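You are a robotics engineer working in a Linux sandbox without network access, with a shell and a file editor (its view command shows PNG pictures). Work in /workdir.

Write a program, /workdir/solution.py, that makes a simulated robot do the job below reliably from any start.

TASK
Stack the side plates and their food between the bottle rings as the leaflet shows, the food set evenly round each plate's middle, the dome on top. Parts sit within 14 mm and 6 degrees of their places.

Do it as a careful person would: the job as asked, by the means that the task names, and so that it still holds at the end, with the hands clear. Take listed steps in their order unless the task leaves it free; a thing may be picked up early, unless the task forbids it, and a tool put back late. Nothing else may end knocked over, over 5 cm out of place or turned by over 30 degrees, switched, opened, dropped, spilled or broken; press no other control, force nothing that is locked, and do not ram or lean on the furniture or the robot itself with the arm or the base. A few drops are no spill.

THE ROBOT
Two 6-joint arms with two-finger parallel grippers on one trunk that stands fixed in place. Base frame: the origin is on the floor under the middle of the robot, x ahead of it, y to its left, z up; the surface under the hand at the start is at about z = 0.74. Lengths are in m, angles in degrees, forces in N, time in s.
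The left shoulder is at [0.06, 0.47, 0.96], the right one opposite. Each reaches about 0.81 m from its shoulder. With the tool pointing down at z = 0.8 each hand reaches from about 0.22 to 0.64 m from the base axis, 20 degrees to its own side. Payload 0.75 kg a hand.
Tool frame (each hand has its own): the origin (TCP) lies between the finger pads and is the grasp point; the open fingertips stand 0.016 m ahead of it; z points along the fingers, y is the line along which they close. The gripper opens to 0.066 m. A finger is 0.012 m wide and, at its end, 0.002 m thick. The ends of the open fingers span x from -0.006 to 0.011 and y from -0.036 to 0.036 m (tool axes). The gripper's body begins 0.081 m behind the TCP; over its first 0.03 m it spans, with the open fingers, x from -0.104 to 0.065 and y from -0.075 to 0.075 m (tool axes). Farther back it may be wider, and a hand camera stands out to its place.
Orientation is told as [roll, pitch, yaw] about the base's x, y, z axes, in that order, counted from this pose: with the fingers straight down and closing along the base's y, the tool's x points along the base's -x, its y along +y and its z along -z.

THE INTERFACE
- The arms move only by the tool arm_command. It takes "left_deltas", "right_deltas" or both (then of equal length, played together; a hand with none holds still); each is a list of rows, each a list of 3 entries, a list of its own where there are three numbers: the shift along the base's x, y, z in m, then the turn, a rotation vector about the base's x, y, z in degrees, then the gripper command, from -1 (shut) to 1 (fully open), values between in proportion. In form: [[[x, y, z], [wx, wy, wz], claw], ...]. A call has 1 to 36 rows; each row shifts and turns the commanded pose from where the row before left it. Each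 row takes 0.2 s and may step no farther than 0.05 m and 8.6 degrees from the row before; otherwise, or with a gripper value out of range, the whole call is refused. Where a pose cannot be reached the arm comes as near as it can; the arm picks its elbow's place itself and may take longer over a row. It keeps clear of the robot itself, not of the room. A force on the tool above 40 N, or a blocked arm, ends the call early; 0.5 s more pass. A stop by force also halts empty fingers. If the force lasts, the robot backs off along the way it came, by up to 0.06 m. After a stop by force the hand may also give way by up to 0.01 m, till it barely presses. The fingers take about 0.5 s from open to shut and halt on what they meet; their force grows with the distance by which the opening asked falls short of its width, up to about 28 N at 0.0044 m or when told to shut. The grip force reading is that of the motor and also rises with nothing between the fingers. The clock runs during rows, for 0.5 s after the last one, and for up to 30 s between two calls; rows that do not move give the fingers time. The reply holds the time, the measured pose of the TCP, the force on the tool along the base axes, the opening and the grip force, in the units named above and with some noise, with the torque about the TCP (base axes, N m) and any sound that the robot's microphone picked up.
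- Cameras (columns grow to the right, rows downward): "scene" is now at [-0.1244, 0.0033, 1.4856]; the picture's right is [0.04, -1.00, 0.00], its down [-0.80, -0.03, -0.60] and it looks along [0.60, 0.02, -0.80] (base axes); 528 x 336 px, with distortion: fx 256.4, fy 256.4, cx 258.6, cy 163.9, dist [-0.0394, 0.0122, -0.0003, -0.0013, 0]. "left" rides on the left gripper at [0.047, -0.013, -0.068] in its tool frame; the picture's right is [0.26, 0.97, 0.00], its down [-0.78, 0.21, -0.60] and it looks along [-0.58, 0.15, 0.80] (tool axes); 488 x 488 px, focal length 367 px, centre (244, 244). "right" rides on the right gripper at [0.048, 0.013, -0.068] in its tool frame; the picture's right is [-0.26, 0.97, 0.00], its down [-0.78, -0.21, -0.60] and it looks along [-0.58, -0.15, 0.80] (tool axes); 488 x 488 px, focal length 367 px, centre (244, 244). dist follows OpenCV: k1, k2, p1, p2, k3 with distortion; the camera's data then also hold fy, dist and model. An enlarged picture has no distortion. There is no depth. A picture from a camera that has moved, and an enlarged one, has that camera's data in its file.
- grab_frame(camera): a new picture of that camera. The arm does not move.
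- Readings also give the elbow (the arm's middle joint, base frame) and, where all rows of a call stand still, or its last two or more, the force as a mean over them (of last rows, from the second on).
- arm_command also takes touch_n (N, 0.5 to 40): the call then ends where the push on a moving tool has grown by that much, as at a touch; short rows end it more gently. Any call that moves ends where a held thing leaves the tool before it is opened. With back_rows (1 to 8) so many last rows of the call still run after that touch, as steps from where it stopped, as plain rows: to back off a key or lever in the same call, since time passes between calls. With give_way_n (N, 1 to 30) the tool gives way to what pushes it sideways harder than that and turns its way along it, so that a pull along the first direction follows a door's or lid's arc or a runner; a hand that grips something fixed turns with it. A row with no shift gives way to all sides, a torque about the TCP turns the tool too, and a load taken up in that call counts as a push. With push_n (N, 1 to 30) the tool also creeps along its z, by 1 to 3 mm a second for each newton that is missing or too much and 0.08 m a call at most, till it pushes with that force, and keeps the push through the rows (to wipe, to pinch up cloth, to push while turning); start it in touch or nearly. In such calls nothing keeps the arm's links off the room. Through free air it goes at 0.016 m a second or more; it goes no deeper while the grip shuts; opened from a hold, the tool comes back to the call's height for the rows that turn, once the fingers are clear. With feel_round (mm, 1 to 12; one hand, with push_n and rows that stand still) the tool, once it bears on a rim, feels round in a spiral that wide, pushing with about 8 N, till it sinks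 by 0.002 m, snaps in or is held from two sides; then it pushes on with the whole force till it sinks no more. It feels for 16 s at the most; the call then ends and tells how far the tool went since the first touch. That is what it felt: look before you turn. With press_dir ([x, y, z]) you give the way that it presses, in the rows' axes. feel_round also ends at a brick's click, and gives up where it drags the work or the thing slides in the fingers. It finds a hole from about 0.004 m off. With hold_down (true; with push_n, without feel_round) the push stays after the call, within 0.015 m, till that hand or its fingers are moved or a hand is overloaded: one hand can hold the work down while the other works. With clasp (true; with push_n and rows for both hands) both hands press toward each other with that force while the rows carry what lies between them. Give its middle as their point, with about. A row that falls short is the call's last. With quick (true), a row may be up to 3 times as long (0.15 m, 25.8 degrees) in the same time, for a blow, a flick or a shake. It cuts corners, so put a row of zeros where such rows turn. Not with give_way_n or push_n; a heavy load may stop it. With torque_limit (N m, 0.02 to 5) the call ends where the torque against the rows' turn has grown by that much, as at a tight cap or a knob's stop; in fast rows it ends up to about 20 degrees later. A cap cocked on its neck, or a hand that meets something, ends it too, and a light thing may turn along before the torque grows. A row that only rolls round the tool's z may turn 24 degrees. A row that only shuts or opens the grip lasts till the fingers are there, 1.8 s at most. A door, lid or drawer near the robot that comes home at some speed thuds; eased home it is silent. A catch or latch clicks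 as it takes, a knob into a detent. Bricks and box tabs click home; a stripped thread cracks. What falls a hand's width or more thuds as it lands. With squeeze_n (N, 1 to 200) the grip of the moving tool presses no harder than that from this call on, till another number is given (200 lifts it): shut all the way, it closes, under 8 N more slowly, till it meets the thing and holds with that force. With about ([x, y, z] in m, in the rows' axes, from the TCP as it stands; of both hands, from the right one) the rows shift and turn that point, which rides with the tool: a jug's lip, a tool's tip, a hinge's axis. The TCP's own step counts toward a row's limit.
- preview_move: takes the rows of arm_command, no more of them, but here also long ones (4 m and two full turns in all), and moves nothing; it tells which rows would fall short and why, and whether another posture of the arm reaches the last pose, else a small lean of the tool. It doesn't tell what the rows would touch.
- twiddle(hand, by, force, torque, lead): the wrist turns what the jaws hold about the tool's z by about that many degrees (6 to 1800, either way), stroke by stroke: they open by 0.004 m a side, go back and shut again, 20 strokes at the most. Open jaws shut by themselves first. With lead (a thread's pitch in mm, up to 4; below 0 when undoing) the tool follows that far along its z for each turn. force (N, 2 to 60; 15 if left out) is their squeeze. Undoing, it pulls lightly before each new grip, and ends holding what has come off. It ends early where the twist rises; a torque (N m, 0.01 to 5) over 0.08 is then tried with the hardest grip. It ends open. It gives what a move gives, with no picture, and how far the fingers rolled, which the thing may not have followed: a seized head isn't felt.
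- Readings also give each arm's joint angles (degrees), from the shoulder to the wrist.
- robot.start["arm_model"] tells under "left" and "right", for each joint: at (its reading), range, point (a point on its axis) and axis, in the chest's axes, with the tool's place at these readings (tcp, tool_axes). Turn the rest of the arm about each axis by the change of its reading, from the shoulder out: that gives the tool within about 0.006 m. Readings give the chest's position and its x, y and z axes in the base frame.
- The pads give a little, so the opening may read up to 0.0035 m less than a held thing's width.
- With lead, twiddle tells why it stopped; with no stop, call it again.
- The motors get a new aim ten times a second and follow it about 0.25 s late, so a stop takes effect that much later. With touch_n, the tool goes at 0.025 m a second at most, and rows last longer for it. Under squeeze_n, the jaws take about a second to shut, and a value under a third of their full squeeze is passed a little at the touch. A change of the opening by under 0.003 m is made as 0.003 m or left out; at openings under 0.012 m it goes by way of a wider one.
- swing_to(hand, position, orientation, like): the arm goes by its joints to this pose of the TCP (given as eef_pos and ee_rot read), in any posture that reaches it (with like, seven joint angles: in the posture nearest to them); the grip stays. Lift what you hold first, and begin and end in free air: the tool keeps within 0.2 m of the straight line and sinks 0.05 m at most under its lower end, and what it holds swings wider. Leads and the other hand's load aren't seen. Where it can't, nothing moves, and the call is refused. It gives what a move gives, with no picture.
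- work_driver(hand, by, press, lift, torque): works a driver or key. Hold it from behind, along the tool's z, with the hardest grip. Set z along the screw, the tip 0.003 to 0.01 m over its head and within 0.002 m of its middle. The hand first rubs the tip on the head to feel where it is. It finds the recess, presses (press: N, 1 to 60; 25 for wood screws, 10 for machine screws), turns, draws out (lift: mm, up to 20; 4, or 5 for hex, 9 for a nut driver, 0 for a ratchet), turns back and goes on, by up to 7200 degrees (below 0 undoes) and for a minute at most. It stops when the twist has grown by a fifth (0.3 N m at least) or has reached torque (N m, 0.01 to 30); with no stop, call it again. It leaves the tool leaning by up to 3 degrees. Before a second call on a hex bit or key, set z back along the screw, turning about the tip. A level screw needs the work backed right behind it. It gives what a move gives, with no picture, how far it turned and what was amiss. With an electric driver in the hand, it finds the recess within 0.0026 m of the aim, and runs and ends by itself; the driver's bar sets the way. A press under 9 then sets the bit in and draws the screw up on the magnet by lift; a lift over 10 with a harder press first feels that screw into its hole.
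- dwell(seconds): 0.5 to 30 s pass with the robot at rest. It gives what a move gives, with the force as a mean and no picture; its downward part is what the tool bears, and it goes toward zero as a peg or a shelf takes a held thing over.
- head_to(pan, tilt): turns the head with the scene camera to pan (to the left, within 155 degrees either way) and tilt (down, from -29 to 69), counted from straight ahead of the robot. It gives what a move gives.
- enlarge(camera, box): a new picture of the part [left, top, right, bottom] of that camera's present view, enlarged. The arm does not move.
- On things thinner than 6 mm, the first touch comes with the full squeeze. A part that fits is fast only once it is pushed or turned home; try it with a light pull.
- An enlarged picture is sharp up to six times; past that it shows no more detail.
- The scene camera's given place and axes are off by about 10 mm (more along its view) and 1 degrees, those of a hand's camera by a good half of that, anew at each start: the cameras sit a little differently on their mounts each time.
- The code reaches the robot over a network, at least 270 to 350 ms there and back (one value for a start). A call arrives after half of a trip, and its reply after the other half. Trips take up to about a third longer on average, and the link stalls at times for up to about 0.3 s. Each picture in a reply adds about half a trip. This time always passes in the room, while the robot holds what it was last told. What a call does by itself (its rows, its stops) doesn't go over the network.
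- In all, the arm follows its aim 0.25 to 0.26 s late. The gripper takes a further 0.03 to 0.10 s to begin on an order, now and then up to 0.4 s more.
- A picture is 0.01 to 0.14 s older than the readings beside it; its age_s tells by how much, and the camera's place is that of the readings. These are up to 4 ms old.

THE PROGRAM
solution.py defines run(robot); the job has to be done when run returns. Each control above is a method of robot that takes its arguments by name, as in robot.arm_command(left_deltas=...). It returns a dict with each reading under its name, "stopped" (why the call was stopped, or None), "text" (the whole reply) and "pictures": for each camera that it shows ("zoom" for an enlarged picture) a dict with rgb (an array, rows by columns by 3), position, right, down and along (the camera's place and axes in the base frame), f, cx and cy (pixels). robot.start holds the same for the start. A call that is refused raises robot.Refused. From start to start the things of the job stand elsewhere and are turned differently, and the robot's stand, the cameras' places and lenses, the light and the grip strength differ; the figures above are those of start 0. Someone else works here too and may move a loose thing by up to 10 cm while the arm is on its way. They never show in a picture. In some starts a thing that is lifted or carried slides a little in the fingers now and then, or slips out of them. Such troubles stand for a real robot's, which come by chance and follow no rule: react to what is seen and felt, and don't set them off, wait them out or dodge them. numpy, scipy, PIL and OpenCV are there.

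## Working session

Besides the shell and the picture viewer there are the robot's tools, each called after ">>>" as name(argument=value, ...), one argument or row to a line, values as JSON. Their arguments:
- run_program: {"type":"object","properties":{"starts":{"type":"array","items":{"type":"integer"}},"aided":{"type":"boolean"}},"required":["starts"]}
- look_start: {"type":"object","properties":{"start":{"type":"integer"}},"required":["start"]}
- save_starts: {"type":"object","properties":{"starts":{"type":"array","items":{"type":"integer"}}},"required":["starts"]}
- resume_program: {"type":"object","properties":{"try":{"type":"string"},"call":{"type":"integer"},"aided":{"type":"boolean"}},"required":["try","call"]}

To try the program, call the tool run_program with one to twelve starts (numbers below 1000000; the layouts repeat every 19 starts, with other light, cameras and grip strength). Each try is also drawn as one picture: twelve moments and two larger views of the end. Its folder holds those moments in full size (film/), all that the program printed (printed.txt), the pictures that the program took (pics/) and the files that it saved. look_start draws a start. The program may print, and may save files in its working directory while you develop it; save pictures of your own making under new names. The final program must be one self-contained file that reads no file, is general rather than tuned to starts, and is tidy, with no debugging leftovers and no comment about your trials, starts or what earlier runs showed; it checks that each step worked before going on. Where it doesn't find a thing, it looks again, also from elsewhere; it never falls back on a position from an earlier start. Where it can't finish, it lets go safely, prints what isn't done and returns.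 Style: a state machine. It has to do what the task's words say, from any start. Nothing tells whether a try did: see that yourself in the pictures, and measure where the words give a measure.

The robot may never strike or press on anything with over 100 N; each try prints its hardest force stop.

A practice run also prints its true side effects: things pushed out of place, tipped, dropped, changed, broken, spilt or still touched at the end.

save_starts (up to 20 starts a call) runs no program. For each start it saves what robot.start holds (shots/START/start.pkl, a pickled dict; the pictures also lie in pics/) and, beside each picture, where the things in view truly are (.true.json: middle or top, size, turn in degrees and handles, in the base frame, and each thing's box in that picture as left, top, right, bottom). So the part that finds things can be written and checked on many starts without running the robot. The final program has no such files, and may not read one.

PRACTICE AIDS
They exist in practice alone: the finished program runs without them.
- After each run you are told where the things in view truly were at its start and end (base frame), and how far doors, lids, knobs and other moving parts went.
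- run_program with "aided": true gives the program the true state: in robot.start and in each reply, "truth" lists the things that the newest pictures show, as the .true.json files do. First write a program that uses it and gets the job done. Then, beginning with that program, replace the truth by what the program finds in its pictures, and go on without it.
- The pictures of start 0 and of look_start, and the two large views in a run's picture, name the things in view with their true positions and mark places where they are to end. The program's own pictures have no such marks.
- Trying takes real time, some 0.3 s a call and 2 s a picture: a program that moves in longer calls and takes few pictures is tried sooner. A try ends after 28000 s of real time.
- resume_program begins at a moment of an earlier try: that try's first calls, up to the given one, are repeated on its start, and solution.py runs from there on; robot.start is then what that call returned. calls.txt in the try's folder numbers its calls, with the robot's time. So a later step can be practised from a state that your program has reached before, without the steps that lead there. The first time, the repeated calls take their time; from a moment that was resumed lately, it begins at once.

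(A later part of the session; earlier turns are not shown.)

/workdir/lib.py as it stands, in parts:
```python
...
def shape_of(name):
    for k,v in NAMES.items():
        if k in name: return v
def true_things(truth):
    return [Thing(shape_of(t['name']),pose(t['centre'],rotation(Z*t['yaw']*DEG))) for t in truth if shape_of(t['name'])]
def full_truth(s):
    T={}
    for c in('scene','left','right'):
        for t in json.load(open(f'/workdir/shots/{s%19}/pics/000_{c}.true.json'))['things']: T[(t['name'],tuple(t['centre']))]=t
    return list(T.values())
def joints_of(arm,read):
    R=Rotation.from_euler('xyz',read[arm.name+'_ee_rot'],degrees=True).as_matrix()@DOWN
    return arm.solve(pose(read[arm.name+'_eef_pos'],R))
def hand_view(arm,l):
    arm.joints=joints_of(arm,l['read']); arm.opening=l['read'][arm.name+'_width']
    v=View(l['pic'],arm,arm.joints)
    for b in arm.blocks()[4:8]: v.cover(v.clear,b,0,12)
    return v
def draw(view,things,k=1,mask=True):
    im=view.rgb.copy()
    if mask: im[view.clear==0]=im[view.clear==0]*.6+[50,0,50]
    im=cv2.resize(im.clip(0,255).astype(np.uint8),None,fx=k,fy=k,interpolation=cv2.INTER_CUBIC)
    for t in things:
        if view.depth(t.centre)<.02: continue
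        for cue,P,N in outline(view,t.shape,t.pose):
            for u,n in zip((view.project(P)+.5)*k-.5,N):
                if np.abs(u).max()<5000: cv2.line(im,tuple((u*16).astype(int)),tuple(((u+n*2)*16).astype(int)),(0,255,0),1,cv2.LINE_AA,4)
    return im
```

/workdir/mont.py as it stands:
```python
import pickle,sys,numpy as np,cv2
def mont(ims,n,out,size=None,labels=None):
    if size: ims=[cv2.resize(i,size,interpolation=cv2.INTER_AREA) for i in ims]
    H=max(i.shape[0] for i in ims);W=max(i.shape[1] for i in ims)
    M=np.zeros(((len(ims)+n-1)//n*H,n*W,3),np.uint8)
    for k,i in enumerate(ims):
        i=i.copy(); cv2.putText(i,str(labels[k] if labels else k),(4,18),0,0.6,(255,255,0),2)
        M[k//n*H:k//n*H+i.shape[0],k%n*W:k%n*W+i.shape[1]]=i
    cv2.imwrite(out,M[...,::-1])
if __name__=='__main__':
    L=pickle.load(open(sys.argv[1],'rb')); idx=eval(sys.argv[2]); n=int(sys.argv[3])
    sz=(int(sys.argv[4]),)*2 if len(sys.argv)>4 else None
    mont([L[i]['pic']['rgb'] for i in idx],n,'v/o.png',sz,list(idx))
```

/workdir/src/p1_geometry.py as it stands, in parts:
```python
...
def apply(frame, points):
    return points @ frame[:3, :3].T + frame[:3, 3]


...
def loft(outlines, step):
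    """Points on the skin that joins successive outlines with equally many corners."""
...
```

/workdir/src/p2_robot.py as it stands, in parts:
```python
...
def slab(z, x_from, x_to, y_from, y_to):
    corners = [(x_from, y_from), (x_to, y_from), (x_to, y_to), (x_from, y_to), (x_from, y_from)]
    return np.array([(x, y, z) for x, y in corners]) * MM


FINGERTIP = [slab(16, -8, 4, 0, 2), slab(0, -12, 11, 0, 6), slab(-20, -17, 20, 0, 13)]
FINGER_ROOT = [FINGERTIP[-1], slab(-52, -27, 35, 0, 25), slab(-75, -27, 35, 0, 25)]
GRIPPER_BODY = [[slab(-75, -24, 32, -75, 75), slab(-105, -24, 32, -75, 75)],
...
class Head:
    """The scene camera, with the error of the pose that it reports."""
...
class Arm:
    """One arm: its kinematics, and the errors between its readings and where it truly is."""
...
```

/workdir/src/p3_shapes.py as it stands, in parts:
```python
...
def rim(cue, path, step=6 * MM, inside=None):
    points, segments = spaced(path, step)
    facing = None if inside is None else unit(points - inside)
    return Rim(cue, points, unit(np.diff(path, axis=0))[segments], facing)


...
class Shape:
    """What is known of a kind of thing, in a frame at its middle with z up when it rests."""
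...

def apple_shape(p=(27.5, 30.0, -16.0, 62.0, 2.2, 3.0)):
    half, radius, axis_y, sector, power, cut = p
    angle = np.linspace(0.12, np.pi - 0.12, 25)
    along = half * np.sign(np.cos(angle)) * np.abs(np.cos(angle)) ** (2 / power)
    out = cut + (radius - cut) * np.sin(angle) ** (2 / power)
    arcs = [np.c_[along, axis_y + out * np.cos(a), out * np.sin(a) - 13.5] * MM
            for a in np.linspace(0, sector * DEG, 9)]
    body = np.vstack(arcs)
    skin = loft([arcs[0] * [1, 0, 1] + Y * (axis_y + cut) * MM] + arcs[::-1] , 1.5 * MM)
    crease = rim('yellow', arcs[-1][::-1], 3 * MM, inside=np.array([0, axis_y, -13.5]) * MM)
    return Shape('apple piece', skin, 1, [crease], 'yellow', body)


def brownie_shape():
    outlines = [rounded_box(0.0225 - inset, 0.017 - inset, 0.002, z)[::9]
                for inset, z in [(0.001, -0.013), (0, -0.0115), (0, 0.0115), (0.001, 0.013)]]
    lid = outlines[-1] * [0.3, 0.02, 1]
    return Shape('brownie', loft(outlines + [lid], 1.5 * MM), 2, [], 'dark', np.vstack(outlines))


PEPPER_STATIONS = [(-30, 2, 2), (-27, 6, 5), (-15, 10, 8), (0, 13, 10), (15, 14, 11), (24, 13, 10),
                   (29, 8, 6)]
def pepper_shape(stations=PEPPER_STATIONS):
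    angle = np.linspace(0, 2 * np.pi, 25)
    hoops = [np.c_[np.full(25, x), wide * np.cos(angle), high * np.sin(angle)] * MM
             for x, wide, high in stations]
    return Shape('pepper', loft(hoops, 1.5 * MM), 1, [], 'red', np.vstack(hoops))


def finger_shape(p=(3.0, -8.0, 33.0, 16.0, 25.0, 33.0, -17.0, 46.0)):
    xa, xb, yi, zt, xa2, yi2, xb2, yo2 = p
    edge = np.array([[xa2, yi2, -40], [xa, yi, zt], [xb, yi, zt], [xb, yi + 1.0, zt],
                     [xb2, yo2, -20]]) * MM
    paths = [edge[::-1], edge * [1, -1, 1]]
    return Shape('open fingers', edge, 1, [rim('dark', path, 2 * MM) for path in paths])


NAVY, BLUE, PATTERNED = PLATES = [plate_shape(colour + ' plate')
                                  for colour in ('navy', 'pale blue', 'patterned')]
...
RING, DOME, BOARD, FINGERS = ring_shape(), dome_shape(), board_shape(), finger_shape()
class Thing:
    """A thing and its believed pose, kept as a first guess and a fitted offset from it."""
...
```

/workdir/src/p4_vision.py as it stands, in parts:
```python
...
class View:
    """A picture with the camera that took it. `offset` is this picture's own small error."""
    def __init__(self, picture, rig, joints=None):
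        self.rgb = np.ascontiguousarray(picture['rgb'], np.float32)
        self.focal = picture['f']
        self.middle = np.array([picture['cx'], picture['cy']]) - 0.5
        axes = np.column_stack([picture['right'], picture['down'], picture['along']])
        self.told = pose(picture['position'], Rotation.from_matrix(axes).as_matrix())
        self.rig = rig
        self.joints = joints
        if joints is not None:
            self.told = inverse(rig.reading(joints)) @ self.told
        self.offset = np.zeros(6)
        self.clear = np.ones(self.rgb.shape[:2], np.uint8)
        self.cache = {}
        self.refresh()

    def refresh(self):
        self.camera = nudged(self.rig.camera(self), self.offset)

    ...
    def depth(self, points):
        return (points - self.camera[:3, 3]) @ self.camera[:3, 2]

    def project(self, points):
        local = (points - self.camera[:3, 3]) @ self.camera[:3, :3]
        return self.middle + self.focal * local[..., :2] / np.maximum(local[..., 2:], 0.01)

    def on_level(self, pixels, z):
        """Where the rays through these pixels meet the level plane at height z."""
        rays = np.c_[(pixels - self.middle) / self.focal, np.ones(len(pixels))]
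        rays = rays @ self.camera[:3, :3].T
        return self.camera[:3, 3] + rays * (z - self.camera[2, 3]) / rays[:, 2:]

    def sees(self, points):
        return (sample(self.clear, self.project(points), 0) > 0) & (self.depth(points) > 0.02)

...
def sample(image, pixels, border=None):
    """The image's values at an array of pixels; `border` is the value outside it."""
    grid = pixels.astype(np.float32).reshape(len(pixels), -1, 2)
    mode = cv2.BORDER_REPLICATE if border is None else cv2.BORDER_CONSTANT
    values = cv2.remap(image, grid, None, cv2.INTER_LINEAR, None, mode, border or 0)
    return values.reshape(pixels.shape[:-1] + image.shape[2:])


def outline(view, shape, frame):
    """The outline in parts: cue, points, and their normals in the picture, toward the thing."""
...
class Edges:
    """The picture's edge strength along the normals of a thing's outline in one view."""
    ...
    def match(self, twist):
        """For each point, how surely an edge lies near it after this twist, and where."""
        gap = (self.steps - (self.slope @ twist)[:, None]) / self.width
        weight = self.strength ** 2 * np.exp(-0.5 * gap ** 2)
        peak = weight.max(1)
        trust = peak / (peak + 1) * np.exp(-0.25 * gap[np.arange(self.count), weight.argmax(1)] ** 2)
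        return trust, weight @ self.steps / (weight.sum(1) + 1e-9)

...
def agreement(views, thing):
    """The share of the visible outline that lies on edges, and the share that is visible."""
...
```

```bash
cd /workdir && cat > t_shape1.py <<'E'
from t_cal4 import *
from scipy.optimize import minimize
C=pickle.load(open('v/cal2.pkl','rb'))
def finger_view(arm,LL):
    pic=dict(LL[0]['pic']); pic['rgb']=np.percentile([l['pic']['rgb'] for l in LL],75,axis=0)
    v=View(pic,arm,joints_of(arm,LL[0]['read'])); v.joints=None; v.refresh(); return v
if __name__=='__main__':
  FV=[]
  for s in(0,4,11):
    L=pickle.load(open(f'runs/006_start{s}/log.pkl','rb'))
    for arm in(Arm('left',1),Arm('right',-1)):
        arm.offset=C[s,arm.name][0]; FV.append(finger_view(arm,[l for l in L if l['cam']==arm.name]))
  from scipy.optimize import least_squares
  p=np.array((3.0, -8.0, 33.0, 16.0, 25.0, 33.0, -17.0, 46.0)); p0=p.copy()
  def verts(p,sy):
    xa, xb, yi, zt, xa2, yi2, xb2, yo2 = p
    return np.array([[xa2, yi2, -40], [xa, yi, zt], [xb, yi, zt], [xb, yi + 1.0, zt],[xb2, yo2, -20]])*[1,sy,1]*MM
  D=np.zeros((6,6))
  for blur in(.004,.003,.002,.001,.0005,.0005):
    data=[]
    for i,v in enumerate(FV):
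        t=Thing(finger_shape(p),np.eye(4)); v.offset=D[i]; v.refresh(); e=Edges(v,t,blur); tr,sh=e.match(np.zeros(6))
        sh=e.steps[(e.strength**2*np.exp(-.5*(e.steps/e.width)**2)).argmax(1)] if blur>.0005 else sh
        U=np.vstack([(v.project(P)[v.sees(P)]) for c,P,N in outline(v,t.shape,t.pose)]); N=np.vstack([N[v.sees(P)] for c,P,N in outline(v,t.shape,t.pose)])
        data.append((U+N*sh[:,None],tr))
    def res(x):
        r=[]
        for i,v in enumerate(FV):
            v.offset=x[8+6*i:14+6*i]*np.r_[[MM]*3,[DEG]*3]; v.refresh(); cs,tr=data[i]; DD=[]
            for sy in(-1,1):
                u=v.project(verts(x[:8],sy))
                for a,b in zip(u[:-1],u[1:]):
                    t=np.clip((cs-a)@(b-a)/((b-a)@(b-a)),0,1); e=cs-a-t[:,None]*(b-a); DD.append(np.linalg.norm(e,axis=1)*np.sign(e@[(b-a)[1],-(b-a)[0]]))
            DD=np.array(DD); r.append(DD[np.abs(DD).argmin(0),np.arange(len(cs))]*tr*.7)
        return np.r_[np.concatenate(r),(x[8:].reshape(-1,6)/[.5,.5,.7,.1,.1,.6]).ravel(),(x[:8]-p0)/10]
    sol=least_squares(res,np.r_[p,(D/np.r_[[MM]*3,[DEG]*3]).ravel()],loss='soft_l1'); p=sol.x[:8]; D=sol.x[8:].reshape(6,6)*np.r_[[MM]*3,[DEG]*3]
    print(p.round(1),sol.cost,[d[1].mean().round(2) for d in data])
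  print(sol.x[8:].reshape(6,6).round(2))
  mont([draw(v,[Thing(finger_shape(p),np.eye(4))]) for v in FV],3,'v/o.png',(400,400))
E
python3 t_shape1.py
```

```text
[ 10.9  -0.3  31.3  10.5  16.8  41.9 -23.3  58.9] 169.8424604832235 [np.float64(0.28), np.float64(0.18), np.float64(0.1), np.float64(0.09), np.float64(0.17), np.float64(0.1)]
[ 10.5  -1.1  33.6  15.5   3.1  57.4 -17.3  55.5] 177.9735344087154 [np.float64(0.33), np.float64(0.21), np.float64(0.15), np.float64(0.1), np.float64(0.22), np.float64(0.12)]
[  9.9  -2.5  33.9  15.5   1.4  59.7 -14.6  54.6] 156.13853323559724 [np.float64(0.42), np.float64(0.27), np.float64(0.12), np.float64(0.19), np.float64(0.24), np.float64(0.26)]
[ 11.5  -1.   33.1  12.3   1.3  60.8 -13.3  54.1] 102.3792509906671 [np.float64(0.39), np.float64(0.24), np.float64(0.11), np.float64(0.21), np.float64(0.21), np.float64(0.28)]
[ 13.2   0.7  32.8   9.3   3.   59.8 -11.5  53.3] 66.4768910045334 [np.float64(0.35), np.float64(0.2), np.float64(0.1), np.float64(0.18), np.float64(0.18), np.float64(0.24)]
[ 13.8   1.6  32.3   8.    4.   58.7 -10.2  52.2] 63.68657990698123 [np.float64(0.36), np.float64(0.2), np.float64(0.11), np.float64(0.18), np.float64(0.19), np.float64(0.24)]
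[[ 5.92  0.88  0.32 -0.03  0.03 -2.23]
 [-0.31  0.18  0.06 -0.01 -0.01 -0.82]
 [ 0.08 -0.2   0.07  0.01  0.01  0.35]
 [-0.58  0.18 -0.01 -0.01 -0.02 -1.12]
 [ 4.65  0.2   0.16 -0.01  0.02 -3.6 ]
 [-2.54  0.09 -0.07 -0.01 -0.02 -0.07]]
```

View /workdir/v/o.png

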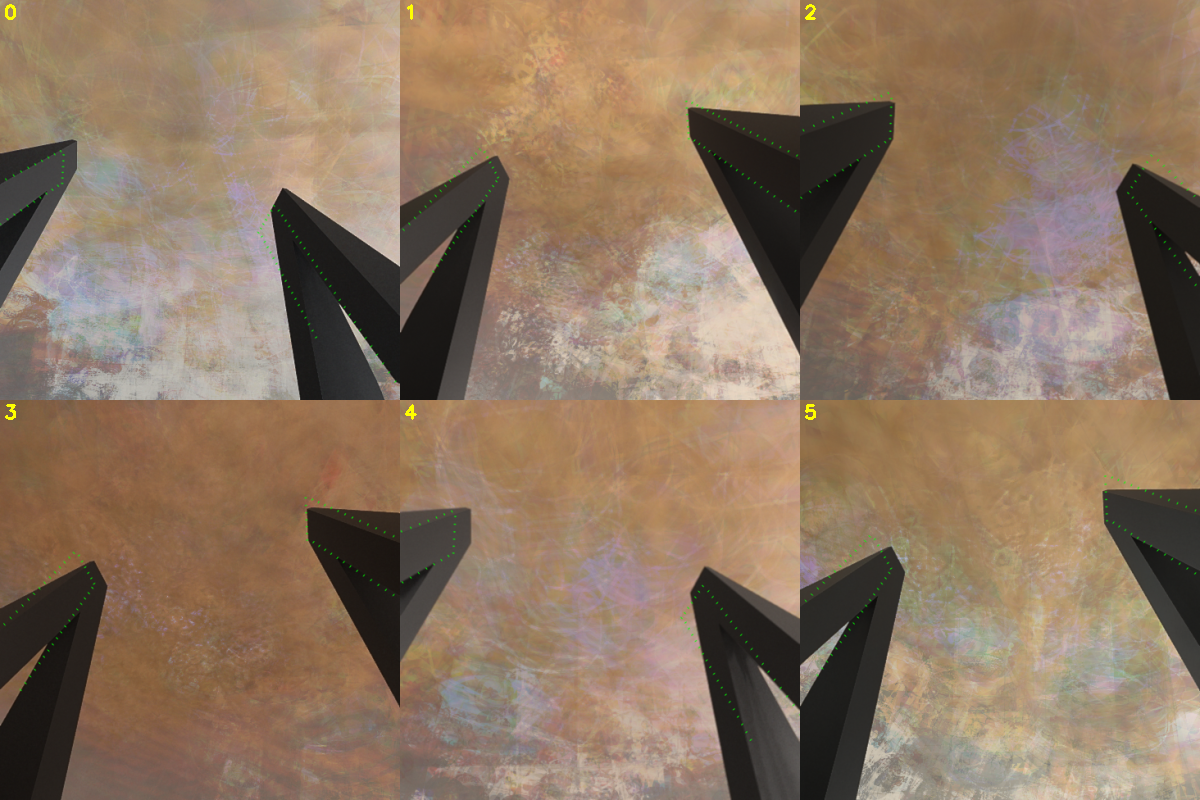

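```bash
cd /workdir && sed -i 's/paths = \[edge\[::-1\], edge \* \[1, -1, 1\]\]/paths = [edge, edge[::-1] * [1, -1, 1]]/' src/p3_shapes.py && python3 t_shape1.py
```

```text
[  6.6  -6.1  35.2  21.6  17.9  64.1 -20.1  40.1] 458.8444430949926 [np.float64(0.67), np.float64(0.71), np.float64(0.74), np.float64(0.73), np.float64(0.71), np.float64(0.69)]
[  6.3  -6.6  35.4  21.8  17.1  67.2 -19.   39. ] 117.31505103153299 [np.float64(0.93), np.float64(0.94), np.float64(0.93), np.float64(0.94), np.float64(0.89), np.float64(0.94)]
[  7.   -5.6  34.7  20.1  17.3  66.7 -17.6  38.3] 99.62496918017135 [np.float64(0.96), np.float64(0.95), np.float64(0.95), np.float64(0.95), np.float64(0.88), np.float64(0.95)]
[  7.6  -4.8  34.2  18.4  17.8  65.  -16.3  37.7] 63.904193908556365 [np.float64(0.95), np.float64(0.94), np.float64(0.94), np.float64(0.95), np.float64(0.81), np.float64(0.94)]
[  8.4  -3.9  33.5  16.7  18.5  62.6 -14.9  36.9] 28.675859966409725 [np.float64(0.94), np.float64(0.93), np.float64(0.92), np.float64(0.94), np.float64(0.72), np.float64(0.93)]
[  8.7  -3.5  33.2  15.7  18.9  61.3 -14.1  36.4] 26.167028374101704 [np.float64(0.94), np.float64(0.92), np.float64(0.92), np.float64(0.94), np.float64(0.76), np.float64(0.92)]
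[[-0.39  0.4   0.21 -0.04 -0.02  0.26]
 [ 0.17  0.28  0.07 -0.04 -0.01  0.27]
 [ 0.06 -0.97  0.57  0.06  0.01 -0.73]
 [ 0.26 -0.04  0.5  -0.    0.02 -0.26]
 [ 0.33  0.03 -0.46 -0.02  0.01 -0.44]
 [-0.86  0.36 -0.94 -0.04 -0.01  0.72]]
```

View /workdir/v/o.png

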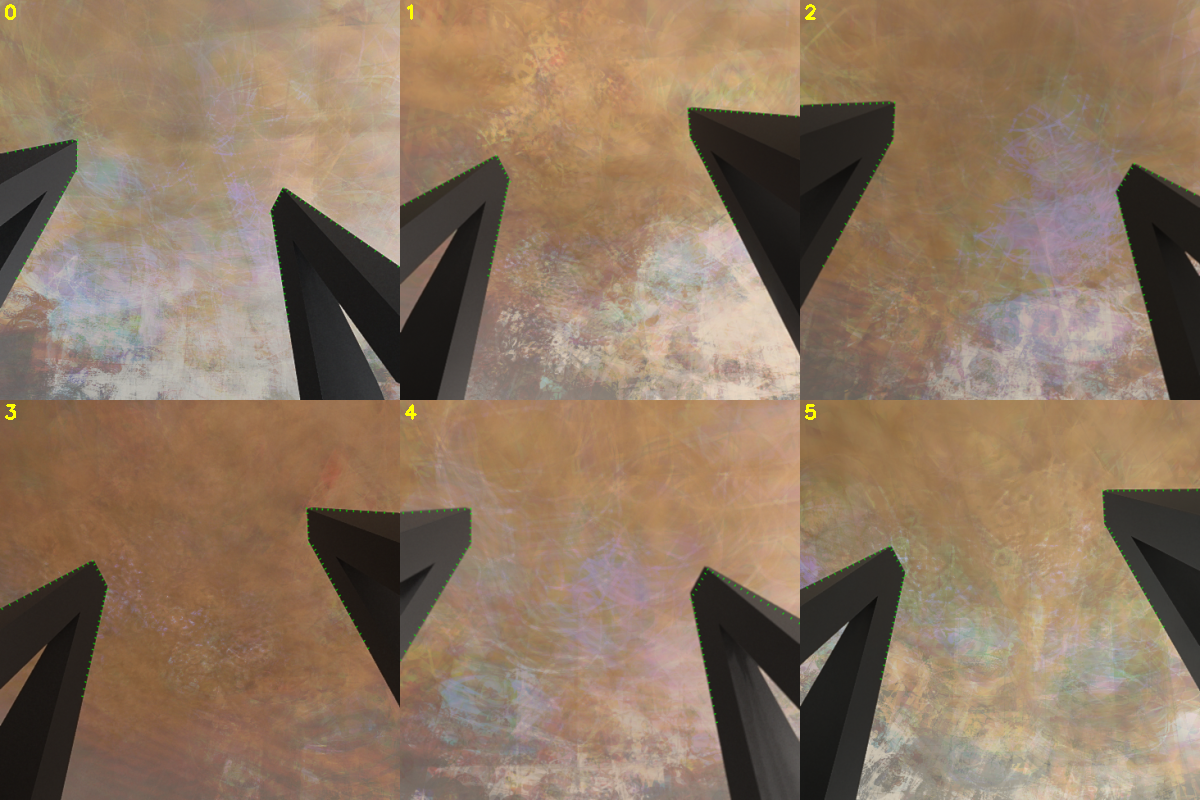

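```bash
cd /workdir && python3 - <<'E'
import re
s=open('src/p3_shapes.py').read()
a=s.index('def finger_shape'); b=s.index('NAVY, BLUE')
s=s[:a]+'''def finger_shape():
    edge = np.array([[17.1, 56.3, -30], [8.7, 33.2, 15.7], [-3.5, 33.2, 15.7], [-3.5, 34.2, 15.7],
                     [-14.1, 36.4, -20]]) * MM
    paths = [edge, edge[::-1] * [1, -1, 1]]
    return Shape('open fingers', edge, 1, [rim('dark', path, 3 * MM) for path in paths])


'''+s[b:]
open('src/p3_shapes.py','w').write(s)
s=open('src/p2_robot.py').read()
s=s.replace("[slab(16, -8, 4, 0, 2), slab(0, -12, 11, 0, 6), slab(-20, -17, 20, 0, 13)]","[slab(16, -4, 9, 0, 2.5), slab(0, -9, 12.5, 0, 8), slab(-20, -15, 17, 0, 17)]")
s=s.replace("slab(-52, -27, 35, 0, 25), slab(-75, -27, 35, 0, 25)","slab(-52, -27, 32, 0, 29), slab(-75, -27, 32, 0, 29)")
open('src/p2_robot.py','w').write(s)
E
cat > t_shape2.py <<'E'
from t_cal4 import *
C=pickle.load(open('v/cal2.pkl','rb'))
def food_pairs(shape,maxd=.27):
    out=[]
    for s,run in((0,'004'),(0,'006'),(4,'006'),(11,'006')):
        L=pickle.load(open(f'runs/{run}_start{s}/log.pkl','rb')); tr=full_truth(s); things=true_things(tr); tilts=[t['tilt'] for t in tr if shape_of(t['name'])]
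        for arm in(Arm('left',1),Arm('right',-1)):
            arm.offset=C[s,arm.name][0]
            for i,l in enumerate([l for l in L if l['cam']==arm.name]):
                if l.get('zoom'): continue
                v=hand_view(arm,l)
                if run=='006': v.offset=C[s,arm.name][1][i]; v.refresh()
                for t,ti in zip(things,tilts):
                    if t.shape is shape and ti<6 and v.depth(t.centre)<maxd and v.sees(apply(t.pose,shape.body)).mean()>.9: out.append((v,t))
    return out
def crop(v,t,k=3,r=.05):
    u=v.project(t.centre); w=int(r*v.focal/v.depth(t.centre)); im=draw(v,[t],k); c=(u*k).astype(int)
    im=cv2.copyMakeBorder(im,600,600,600,600,0); return cv2.resize(im[c[1]+600-w*k:c[1]+600+w*k,c[0]+600-w*k:c[0]+600+w*k],(250,250),interpolation=cv2.INTER_AREA)
if __name__=='__main__':
    ims=[]
    for sh in FOOD:
        P=food_pairs(sh); print(sh.name,len(P),np.mean([agreement([v],t)[0] for v,t in P]))
        P=P[::max(1,len(P)//7)][:7]; ims+=[crop(v,t) for v,t in P]+[np.zeros((250,250,3),np.uint8)]*(7-len(P))
    mont(ims,7,'v/o.png')
E
python3 t_shape2.py; head -c 600 shots/0/pics/000_scene.true.json
```

```text
apple piece 25 0.5085075869117724
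brownie 2 0.8479980454212293
pepper 12 0.5478600936153971
{"time_s": 0.0, "things": [{"name": "navy side plate", "centre": [0.574, -0.143, 0.75], "size": [0.191, 0.191, 0.02], "yaw": -88.0, "tilt": 0, "foot_top_z": [0.74, 0.76], "box": [280, 118, 329, 155]}, {"name": "pale blue side plate", "centre": [0.58, 0.109, 0.75], "size": [0.191, 0.191, 0.02], "yaw": -91.0, "tilt": 0, "foot_top_z": [0.74, 0.76], "box": [216, 117, 265, 152]}, {"name": "patterned side plate", "centre": [0.69, -0.382, 0.75], "size": [0.191, 0.191, 0.02], "yaw": -89.0, "tilt": 0, "foot_top_z": [0.74, 0.76], "box": [337, 102, 383, 136]}, {"name": "bottle ring", "centre": [0.46, 0.3
```

View /workdir/v/o.png

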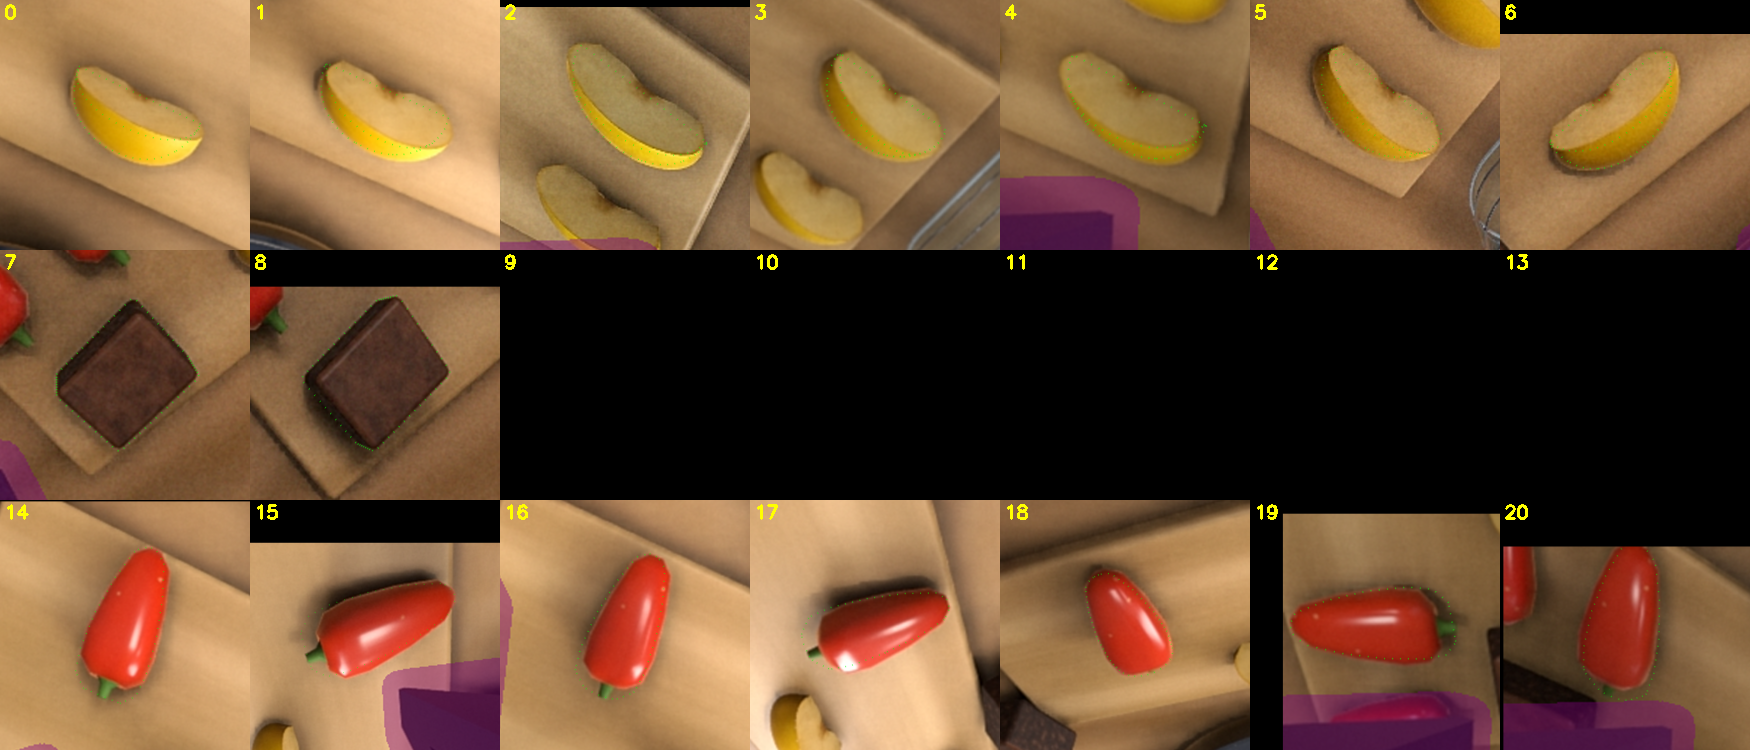

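```bash
cd /workdir && sed -i 's/tuple(((u+n\*2)\*16).astype(int)),(0,255,0),1,cv2.LINE_AA,4)/tuple(((u+n*2)*16).astype(int)),(0,255,0),max(1,int(k)),cv2.LINE_AA,4)/' lib.py && cat > t_shape3.py <<'E'
from t_shape2 import *
from scipy.optimize import minimize
def apple(p):
    half, radius, axis_y, sector, power, cut, z0 = p
    angle = np.linspace(0, np.pi, 25)
    along = half * np.sign(np.cos(angle)) * np.abs(np.cos(angle)) ** (2 / power)
    out = cut + (radius - cut) * np.abs(np.sin(angle)) ** (2 / power)
    arcs = [np.c_[along, axis_y + out * np.cos(a), out * np.sin(a) - z0] * MM for a in np.linspace(0, sector * DEG, 9)]
    body = np.vstack(arcs); crease = rim('yellow', arcs[-1][::-1] if FLIP else arcs[-1], 3 * MM, inside=np.array([0, axis_y, -z0]) * MM)
    return Shape('apple piece', body, 1, [crease], 'yellow', body)
def pepper(p):
    xs=[p[0],p[0]+3,-14,0,p[1],p[2]-3,p[2]]; w=p[3:10]; a=np.linspace(0,2*np.pi,25)
    hoops=[np.c_[np.full(25,x),ww*np.cos(a),p[11]+p[12]*x/10+ww*p[10]/10*np.sin(a)]*MM for x,ww in zip(xs,w)]
    b=np.vstack(hoops); return Shape('pepper',b,1,[],'red',b)
def fit(make,p,P):
    for blur in(.002,.001):
        def f(p):
            sh=make(p); return -np.mean([Edges(v,Thing(sh,t.pose),blur).match(np.zeros(6))[0].mean() for v,t in P])
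        r=minimize(f,p,method='Powell',options=dict(maxfev=700,xtol=.05,ftol=1e-3)); p=r.x; print(p.round(1),r.fun)
    return p
ims=[]
if sys.argv[1]=='a':
    P=food_pairs(APPLE)
    for FLIP in(0,1):
        print(FLIP,np.mean([agreement([v],Thing(apple([27.5,30,-15,68,2.2,6,13.5]),t.pose))[0] for v,t in P]))
    FLIP=int(sys.argv[2]); mk=apple; p=fit(apple,[27.5,30,-15,68,2.2,6,13.5],P)
else:
    P=food_pairs(PEPPER,.33); mk=pepper; p=fit(pepper,[-30,14,26,2,6,10,13,14,13,8,8,0,.5],P)
sh=mk(p); print(sh.body.min(0),sh.body.max(0)); P=P[::max(1,len(P)//21)][:21]; print([round(agreement([v],Thing(sh,t.pose))[0],2) for v,t in P])
mont([crop(v,Thing(sh,t.pose)) for v,t in P],7,f'v/o{sys.argv[1]}.png')
E
(python3 t_shape3.py a 0 > /tmp/a.txt &  python3 t_shape3.py p > /tmp/p.txt; wait); cat /tmp/a.txt /tmp/p.txt; python3 -c "
import cv2,numpy as np
cv2.imwrite('/workdir/v/o.png',np.vstack([cv2.imread('/workdir/v/oa.png'),cv2.imread('/workdir/v/op.png')]))"
```

```text
0 0.4075261191278367
1 0.5594920870495087
[ 28.3  28.7 -15.1  36.9   2.6   2.2  12.2] -0.6465532758316759
[ 28.3  28.5 -15.1  37.    2.6   2.2  12.2] -0.5778445217748596
[-0.0283 -0.0133 -0.0122] [0.0283 0.0135 0.005 ]
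[np.float64(0.5), np.float64(0.5), np.float64(0.38), np.float64(0.49), np.float64(0.46), np.float64(0.58), np.float64(0.56), np.float64(0.53), np.float64(0.51), np.float64(0.61), np.float64(0.61), np.float64(0.6), np.float64(0.57), np.float64(0.59), np.float64(0.6), np.float64(0.61), np.float64(0.6), np.float64(0.57), np.float64(0.63), np.float64(0.65), np.float64(0.56)]
[-29.9  13.2  21.6   2.6   6.4  10.5  13.   13.4  11.8   8.    8.4   1.4   0.8] -0.8716804985623403
[-29.9  13.4  21.6   2.6   6.4  10.5  13.   13.5  11.8   8.    8.4   1.4   0.8] -0.837537981853945
[-0.0299 -0.0135 -0.0095] [0.0216 0.0135 0.0139]
[np.float64(0.77), np.float64(0.71), np.float64(0.65), np.float64(0.72), np.float64(0.75), np.float64(0.78), np.float64(0.83), np.float64(0.7), np.float64(0.79), np.float64(0.86), np.float64(0.87), np.float64(0.79), np.float64(0.85), np.float64(0.87), np.float64(0.85), np.float64(0.87), np.float64(0.89), np.float64(0.88), np.float64(0.86)]
```

View /workdir/v/o.png

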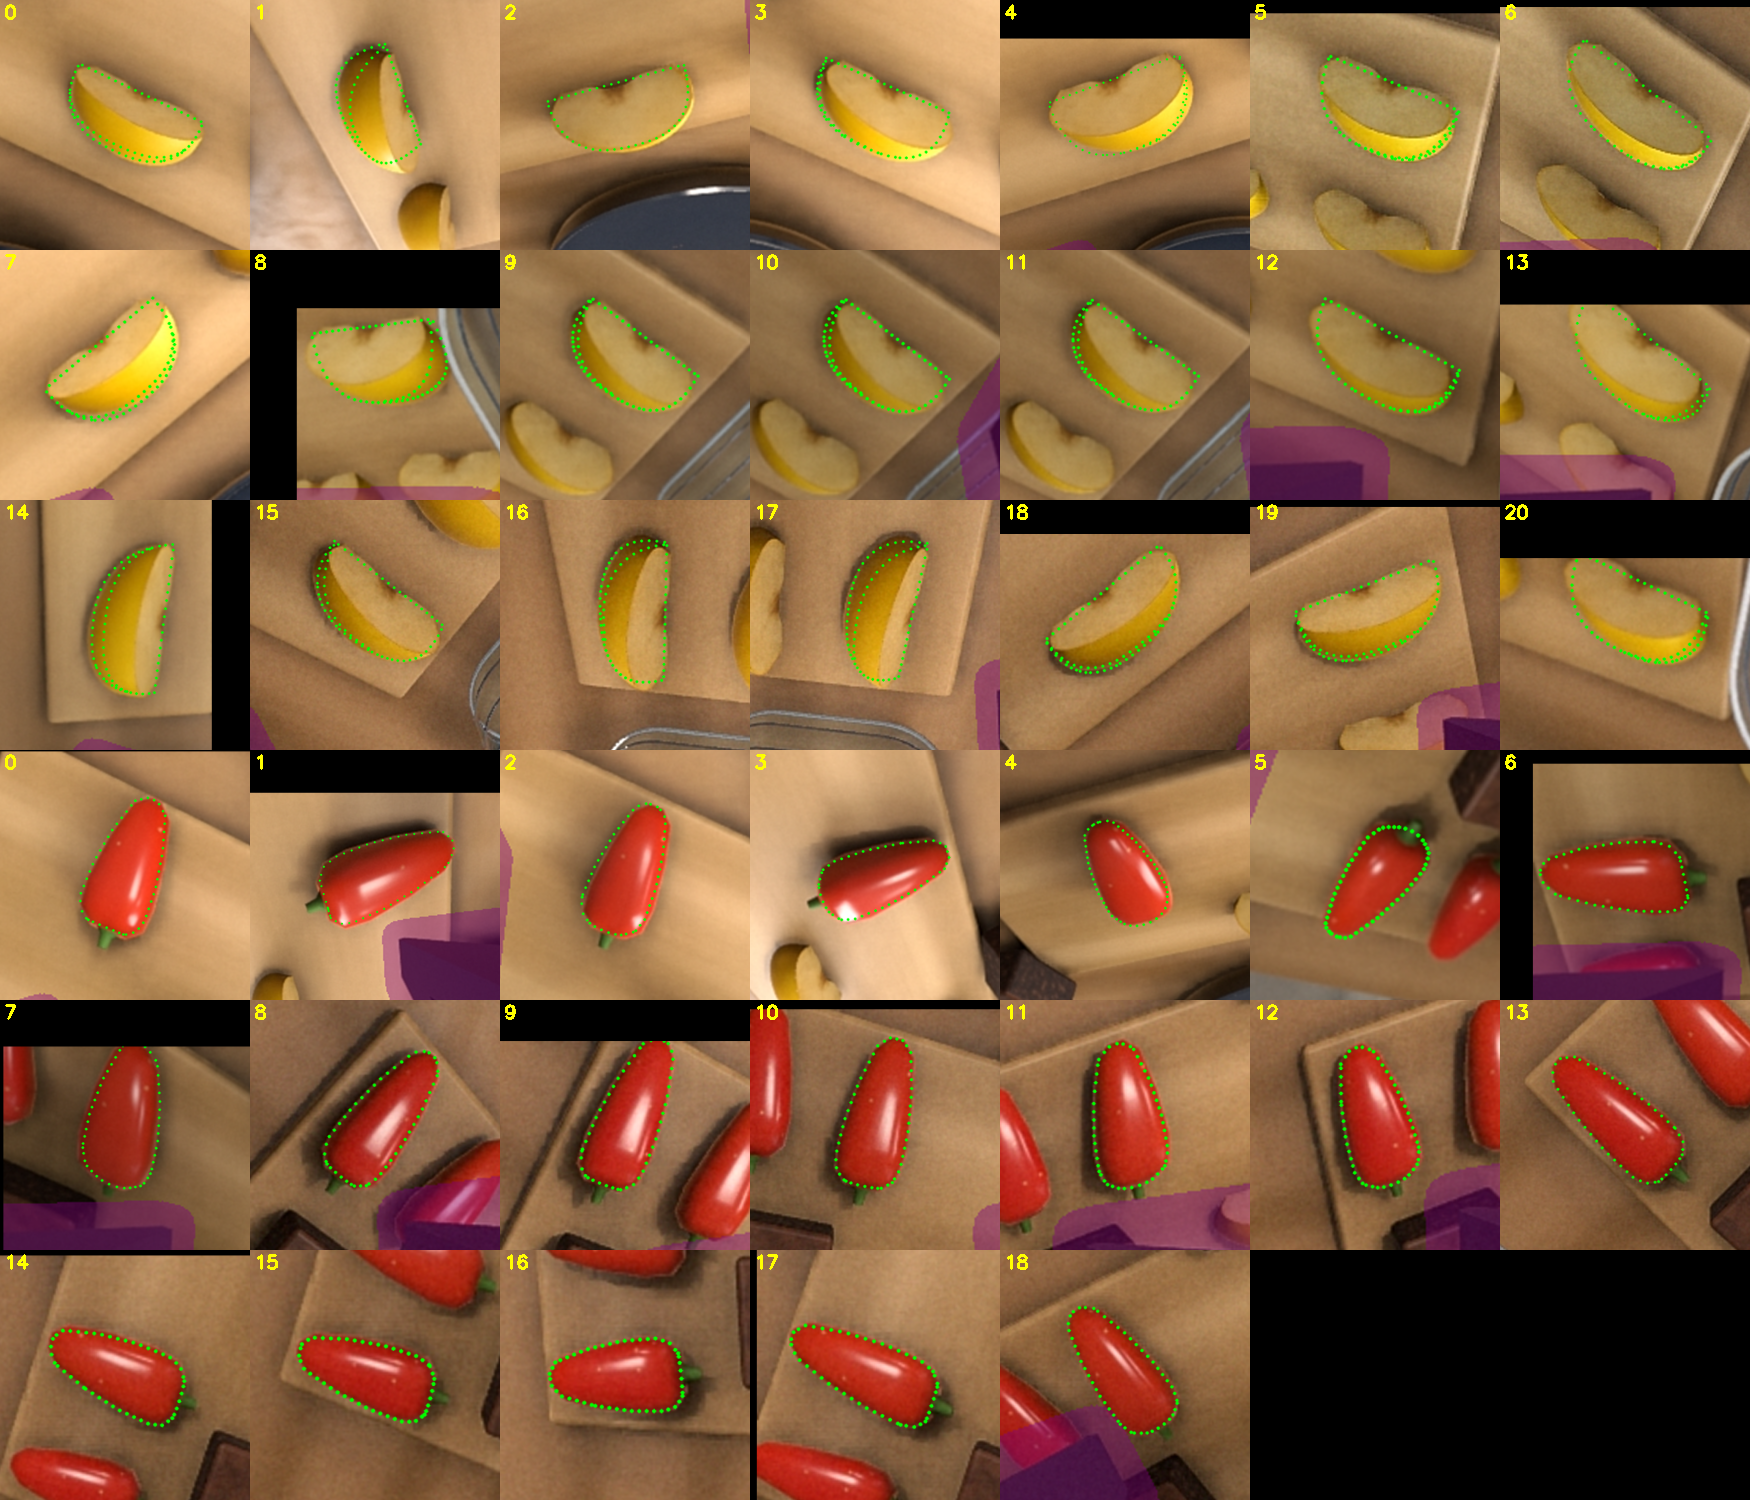

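```bash
cd /workdir && python3 - <<'E'
s=open('t_shape3.py').read()
a=s.index('def apple(p)'); b=s.index('def pepper')
s=s[:a]+'''def apple(p):
    half, radius, axis_y, sector, power, cut, z0, waist, inner = p
    angle = np.linspace(0, np.pi, 21)
    along = half * np.sign(np.cos(angle)) * np.abs(np.cos(angle)) ** (2 / power)
    out = waist + (radius - waist) * np.abs(np.sin(angle)) ** (2 / power)
    along=np.r_[inner,along,-inner]; out=np.r_[cut,out,cut]
    arcs = [np.c_[along, axis_y + out * np.cos(a), out * np.sin(a) - z0] * MM for a in np.linspace(0, sector * DEG, 9)]
    body = np.vstack(arcs); crease = rim('yellow', arcs[-1][-2:0:-1], 3 * MM, inside=np.array([0, axis_y, -z0]) * MM)
    return Shape('apple piece', body, 1, [crease], 'yellow', body)
'''+s[b:]
s=s.replace('[27.5,30,-15,68,2.2,6,13.5]','[28,30,-15,66,2.2,2,13.5,9,22]').replace('maxfev=700','maxfev=1200')
open('t_shape3.py','w').write(s)
E
python3 t_shape3.py a 1
```

```text
0 0.5341221670016228
1 0.5341221670016228
[ 27.7  28.4 -15.   68.    2.2   1.9  13.    9.5  24.6] -0.7004336226732935
[ 28.2  28.3 -14.9  68.4   2.    2.   12.7   8.7  25. ] -0.6470915929760562
[-0.0282 -0.0141 -0.0127] [0.0282 0.0134 0.0136]
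[np.float64(0.55), np.float64(0.6), np.float64(0.49), np.float64(0.54), np.float64(0.56), np.float64(0.65), np.float64(0.64), np.float64(0.52), np.float64(0.6), np.float64(0.65), np.float64(0.65), np.float64(0.65), np.float64(0.63), np.float64(0.68), np.float64(0.69), np.float64(0.67), np.float64(0.71), np.float64(0.72), np.float64(0.68), np.float64(0.67), np.float64(0.64)]
```

View /workdir/v/oa.png

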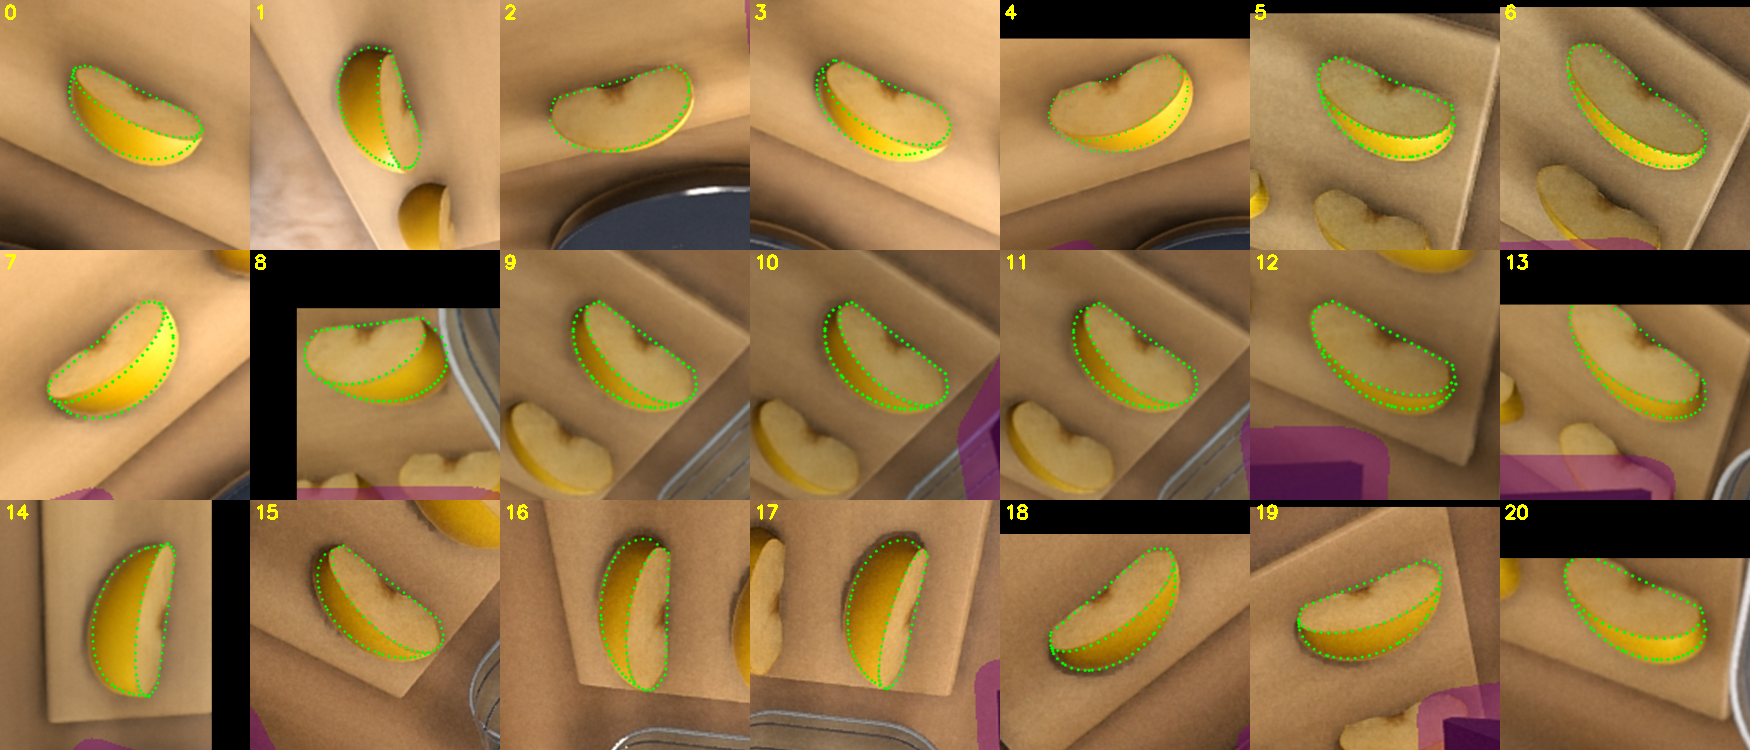

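```bash
cd /workdir && python3 - <<'E'
s=open('src/p3_shapes.py').read()
a=s.index('def apple_shape'); b=s.index('def brownie_shape')
s=s[:a]+'''def apple_shape():
    """A wedge that lies on one cut face, with its skin toward +y."""
    core = np.array([0, -15.2, -13.5]) * MM
    angle = np.linspace(0, np.pi, 21)
    along, out = np.r_[25, 28.2 * np.cos(angle), -25], np.r_[2, 9 + 20 * np.sin(angle), 2]
    arcs = [core + np.c_[along, out * np.cos(a), out * np.sin(a)] * MM
            for a in np.linspace(0, 69 * DEG, 9)]
    skin = loft(arcs + [arcs[-1] * X + core], 1.5 * MM)
    crease = rim('yellow', arcs[-1][-2:0:-1], 3 * MM, inside=core)
    return Shape('apple piece', skin, 1, [crease], 'yellow', np.vstack(arcs))


'''+s[b:]
a=s.index('PEPPER_STATIONS ='); b=s.index('def finger_shape')
s=s[:a]+'''def pepper_shape():
    """A flattened cone with its stalk toward +x."""
    angle = np.linspace(0, 2 * np.pi, 25)
    profile = [(-30, 2.6), (-27, 6.4), (-14, 10.5), (0, 13), (13.4, 13.6), (18.6, 12), (21.8, 8),
               (22, 2.5), (30, 2)]
    hoops = [np.c_[np.full(25, x), wide * np.cos(angle),
                   0.08 * x + 0.83 * wide * np.sin(angle)] * MM for x, wide in profile]
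    return Shape('pepper', loft(hoops, 1.5 * MM), 1, [], 'red', np.vstack(hoops[:-2]))


'''+s[b:]
open('src/p3_shapes.py','w').write(s)
E
cat > t_col.py <<'E'
from lib import *
def top_view(pictures, head, cell=1.25*MM, near=0.15, far=0.95, side=0.95):
    position = np.asarray(pictures[0]['position'])
    size = int(2*side/cell), int((far-near)/cell)
    view = View({'rgb': np.zeros((size[1], size[0], 3)), 'f': (position[2]-TABLE_Z)/cell, 'cx': (side-position[1])/cell, 'cy': (far-position[0])/cell,'position': position, 'right': -Y, 'down': -X, 'along': -Z}, head)
    ground = view.on_level(np.indices(size).reshape(2,-1).T, TABLE_Z).reshape(size+(3,)).swapaxes(0,1)
    view.clear[:]=0
    for p in pictures:
        part=View(p,head); px=part.project(ground); part.clear[[0,1,-2,-1]]=0; part.clear[:,[0,1,-2,-1]]=0
        seen=sample(part.clear,px,0)>0; view.rgb[seen]=sample(part.rgb,px)[seen]; view.clear[seen]=1
    return view
SS=[0,4,11,20,21,22,24,25,26,27,28,29]
if __name__=='__main__':
  rows=[]
  for s in SS:
    L=pickle.load(open(f'runs/007_start{s}/log.pkl','rb')); head=Head(); v=top_view([L[i]['pic'] for i in(1,3,2)],head)
    T=true_things(full_truth(s)); b=[t for t in T if t.shape is BOARD][0]; u=v.project(b.centre).astype(int)
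    sl=(slice(u[1]-110,u[1]+110),slice(u[0]-170,u[0]+170))
    def g(c,lo,hi): return cv2.applyColorMap(np.clip((cv2.GaussianBlur(v.cue(c),(0,0),.7)[sl]-lo)/(hi-lo)*255,0,255).astype(np.uint8),cv2.COLORMAP_JET)[...,::-1]
    rows+=[v.rgb[sl].astype(np.uint8),g('yellow',0,80),g('dark',-330,-200),g('red',0,80),g('pale',180,300)]
  mont(rows[:30],5,'v/o.png')
E
python3 t_col.py
```

```text
(no output)
```

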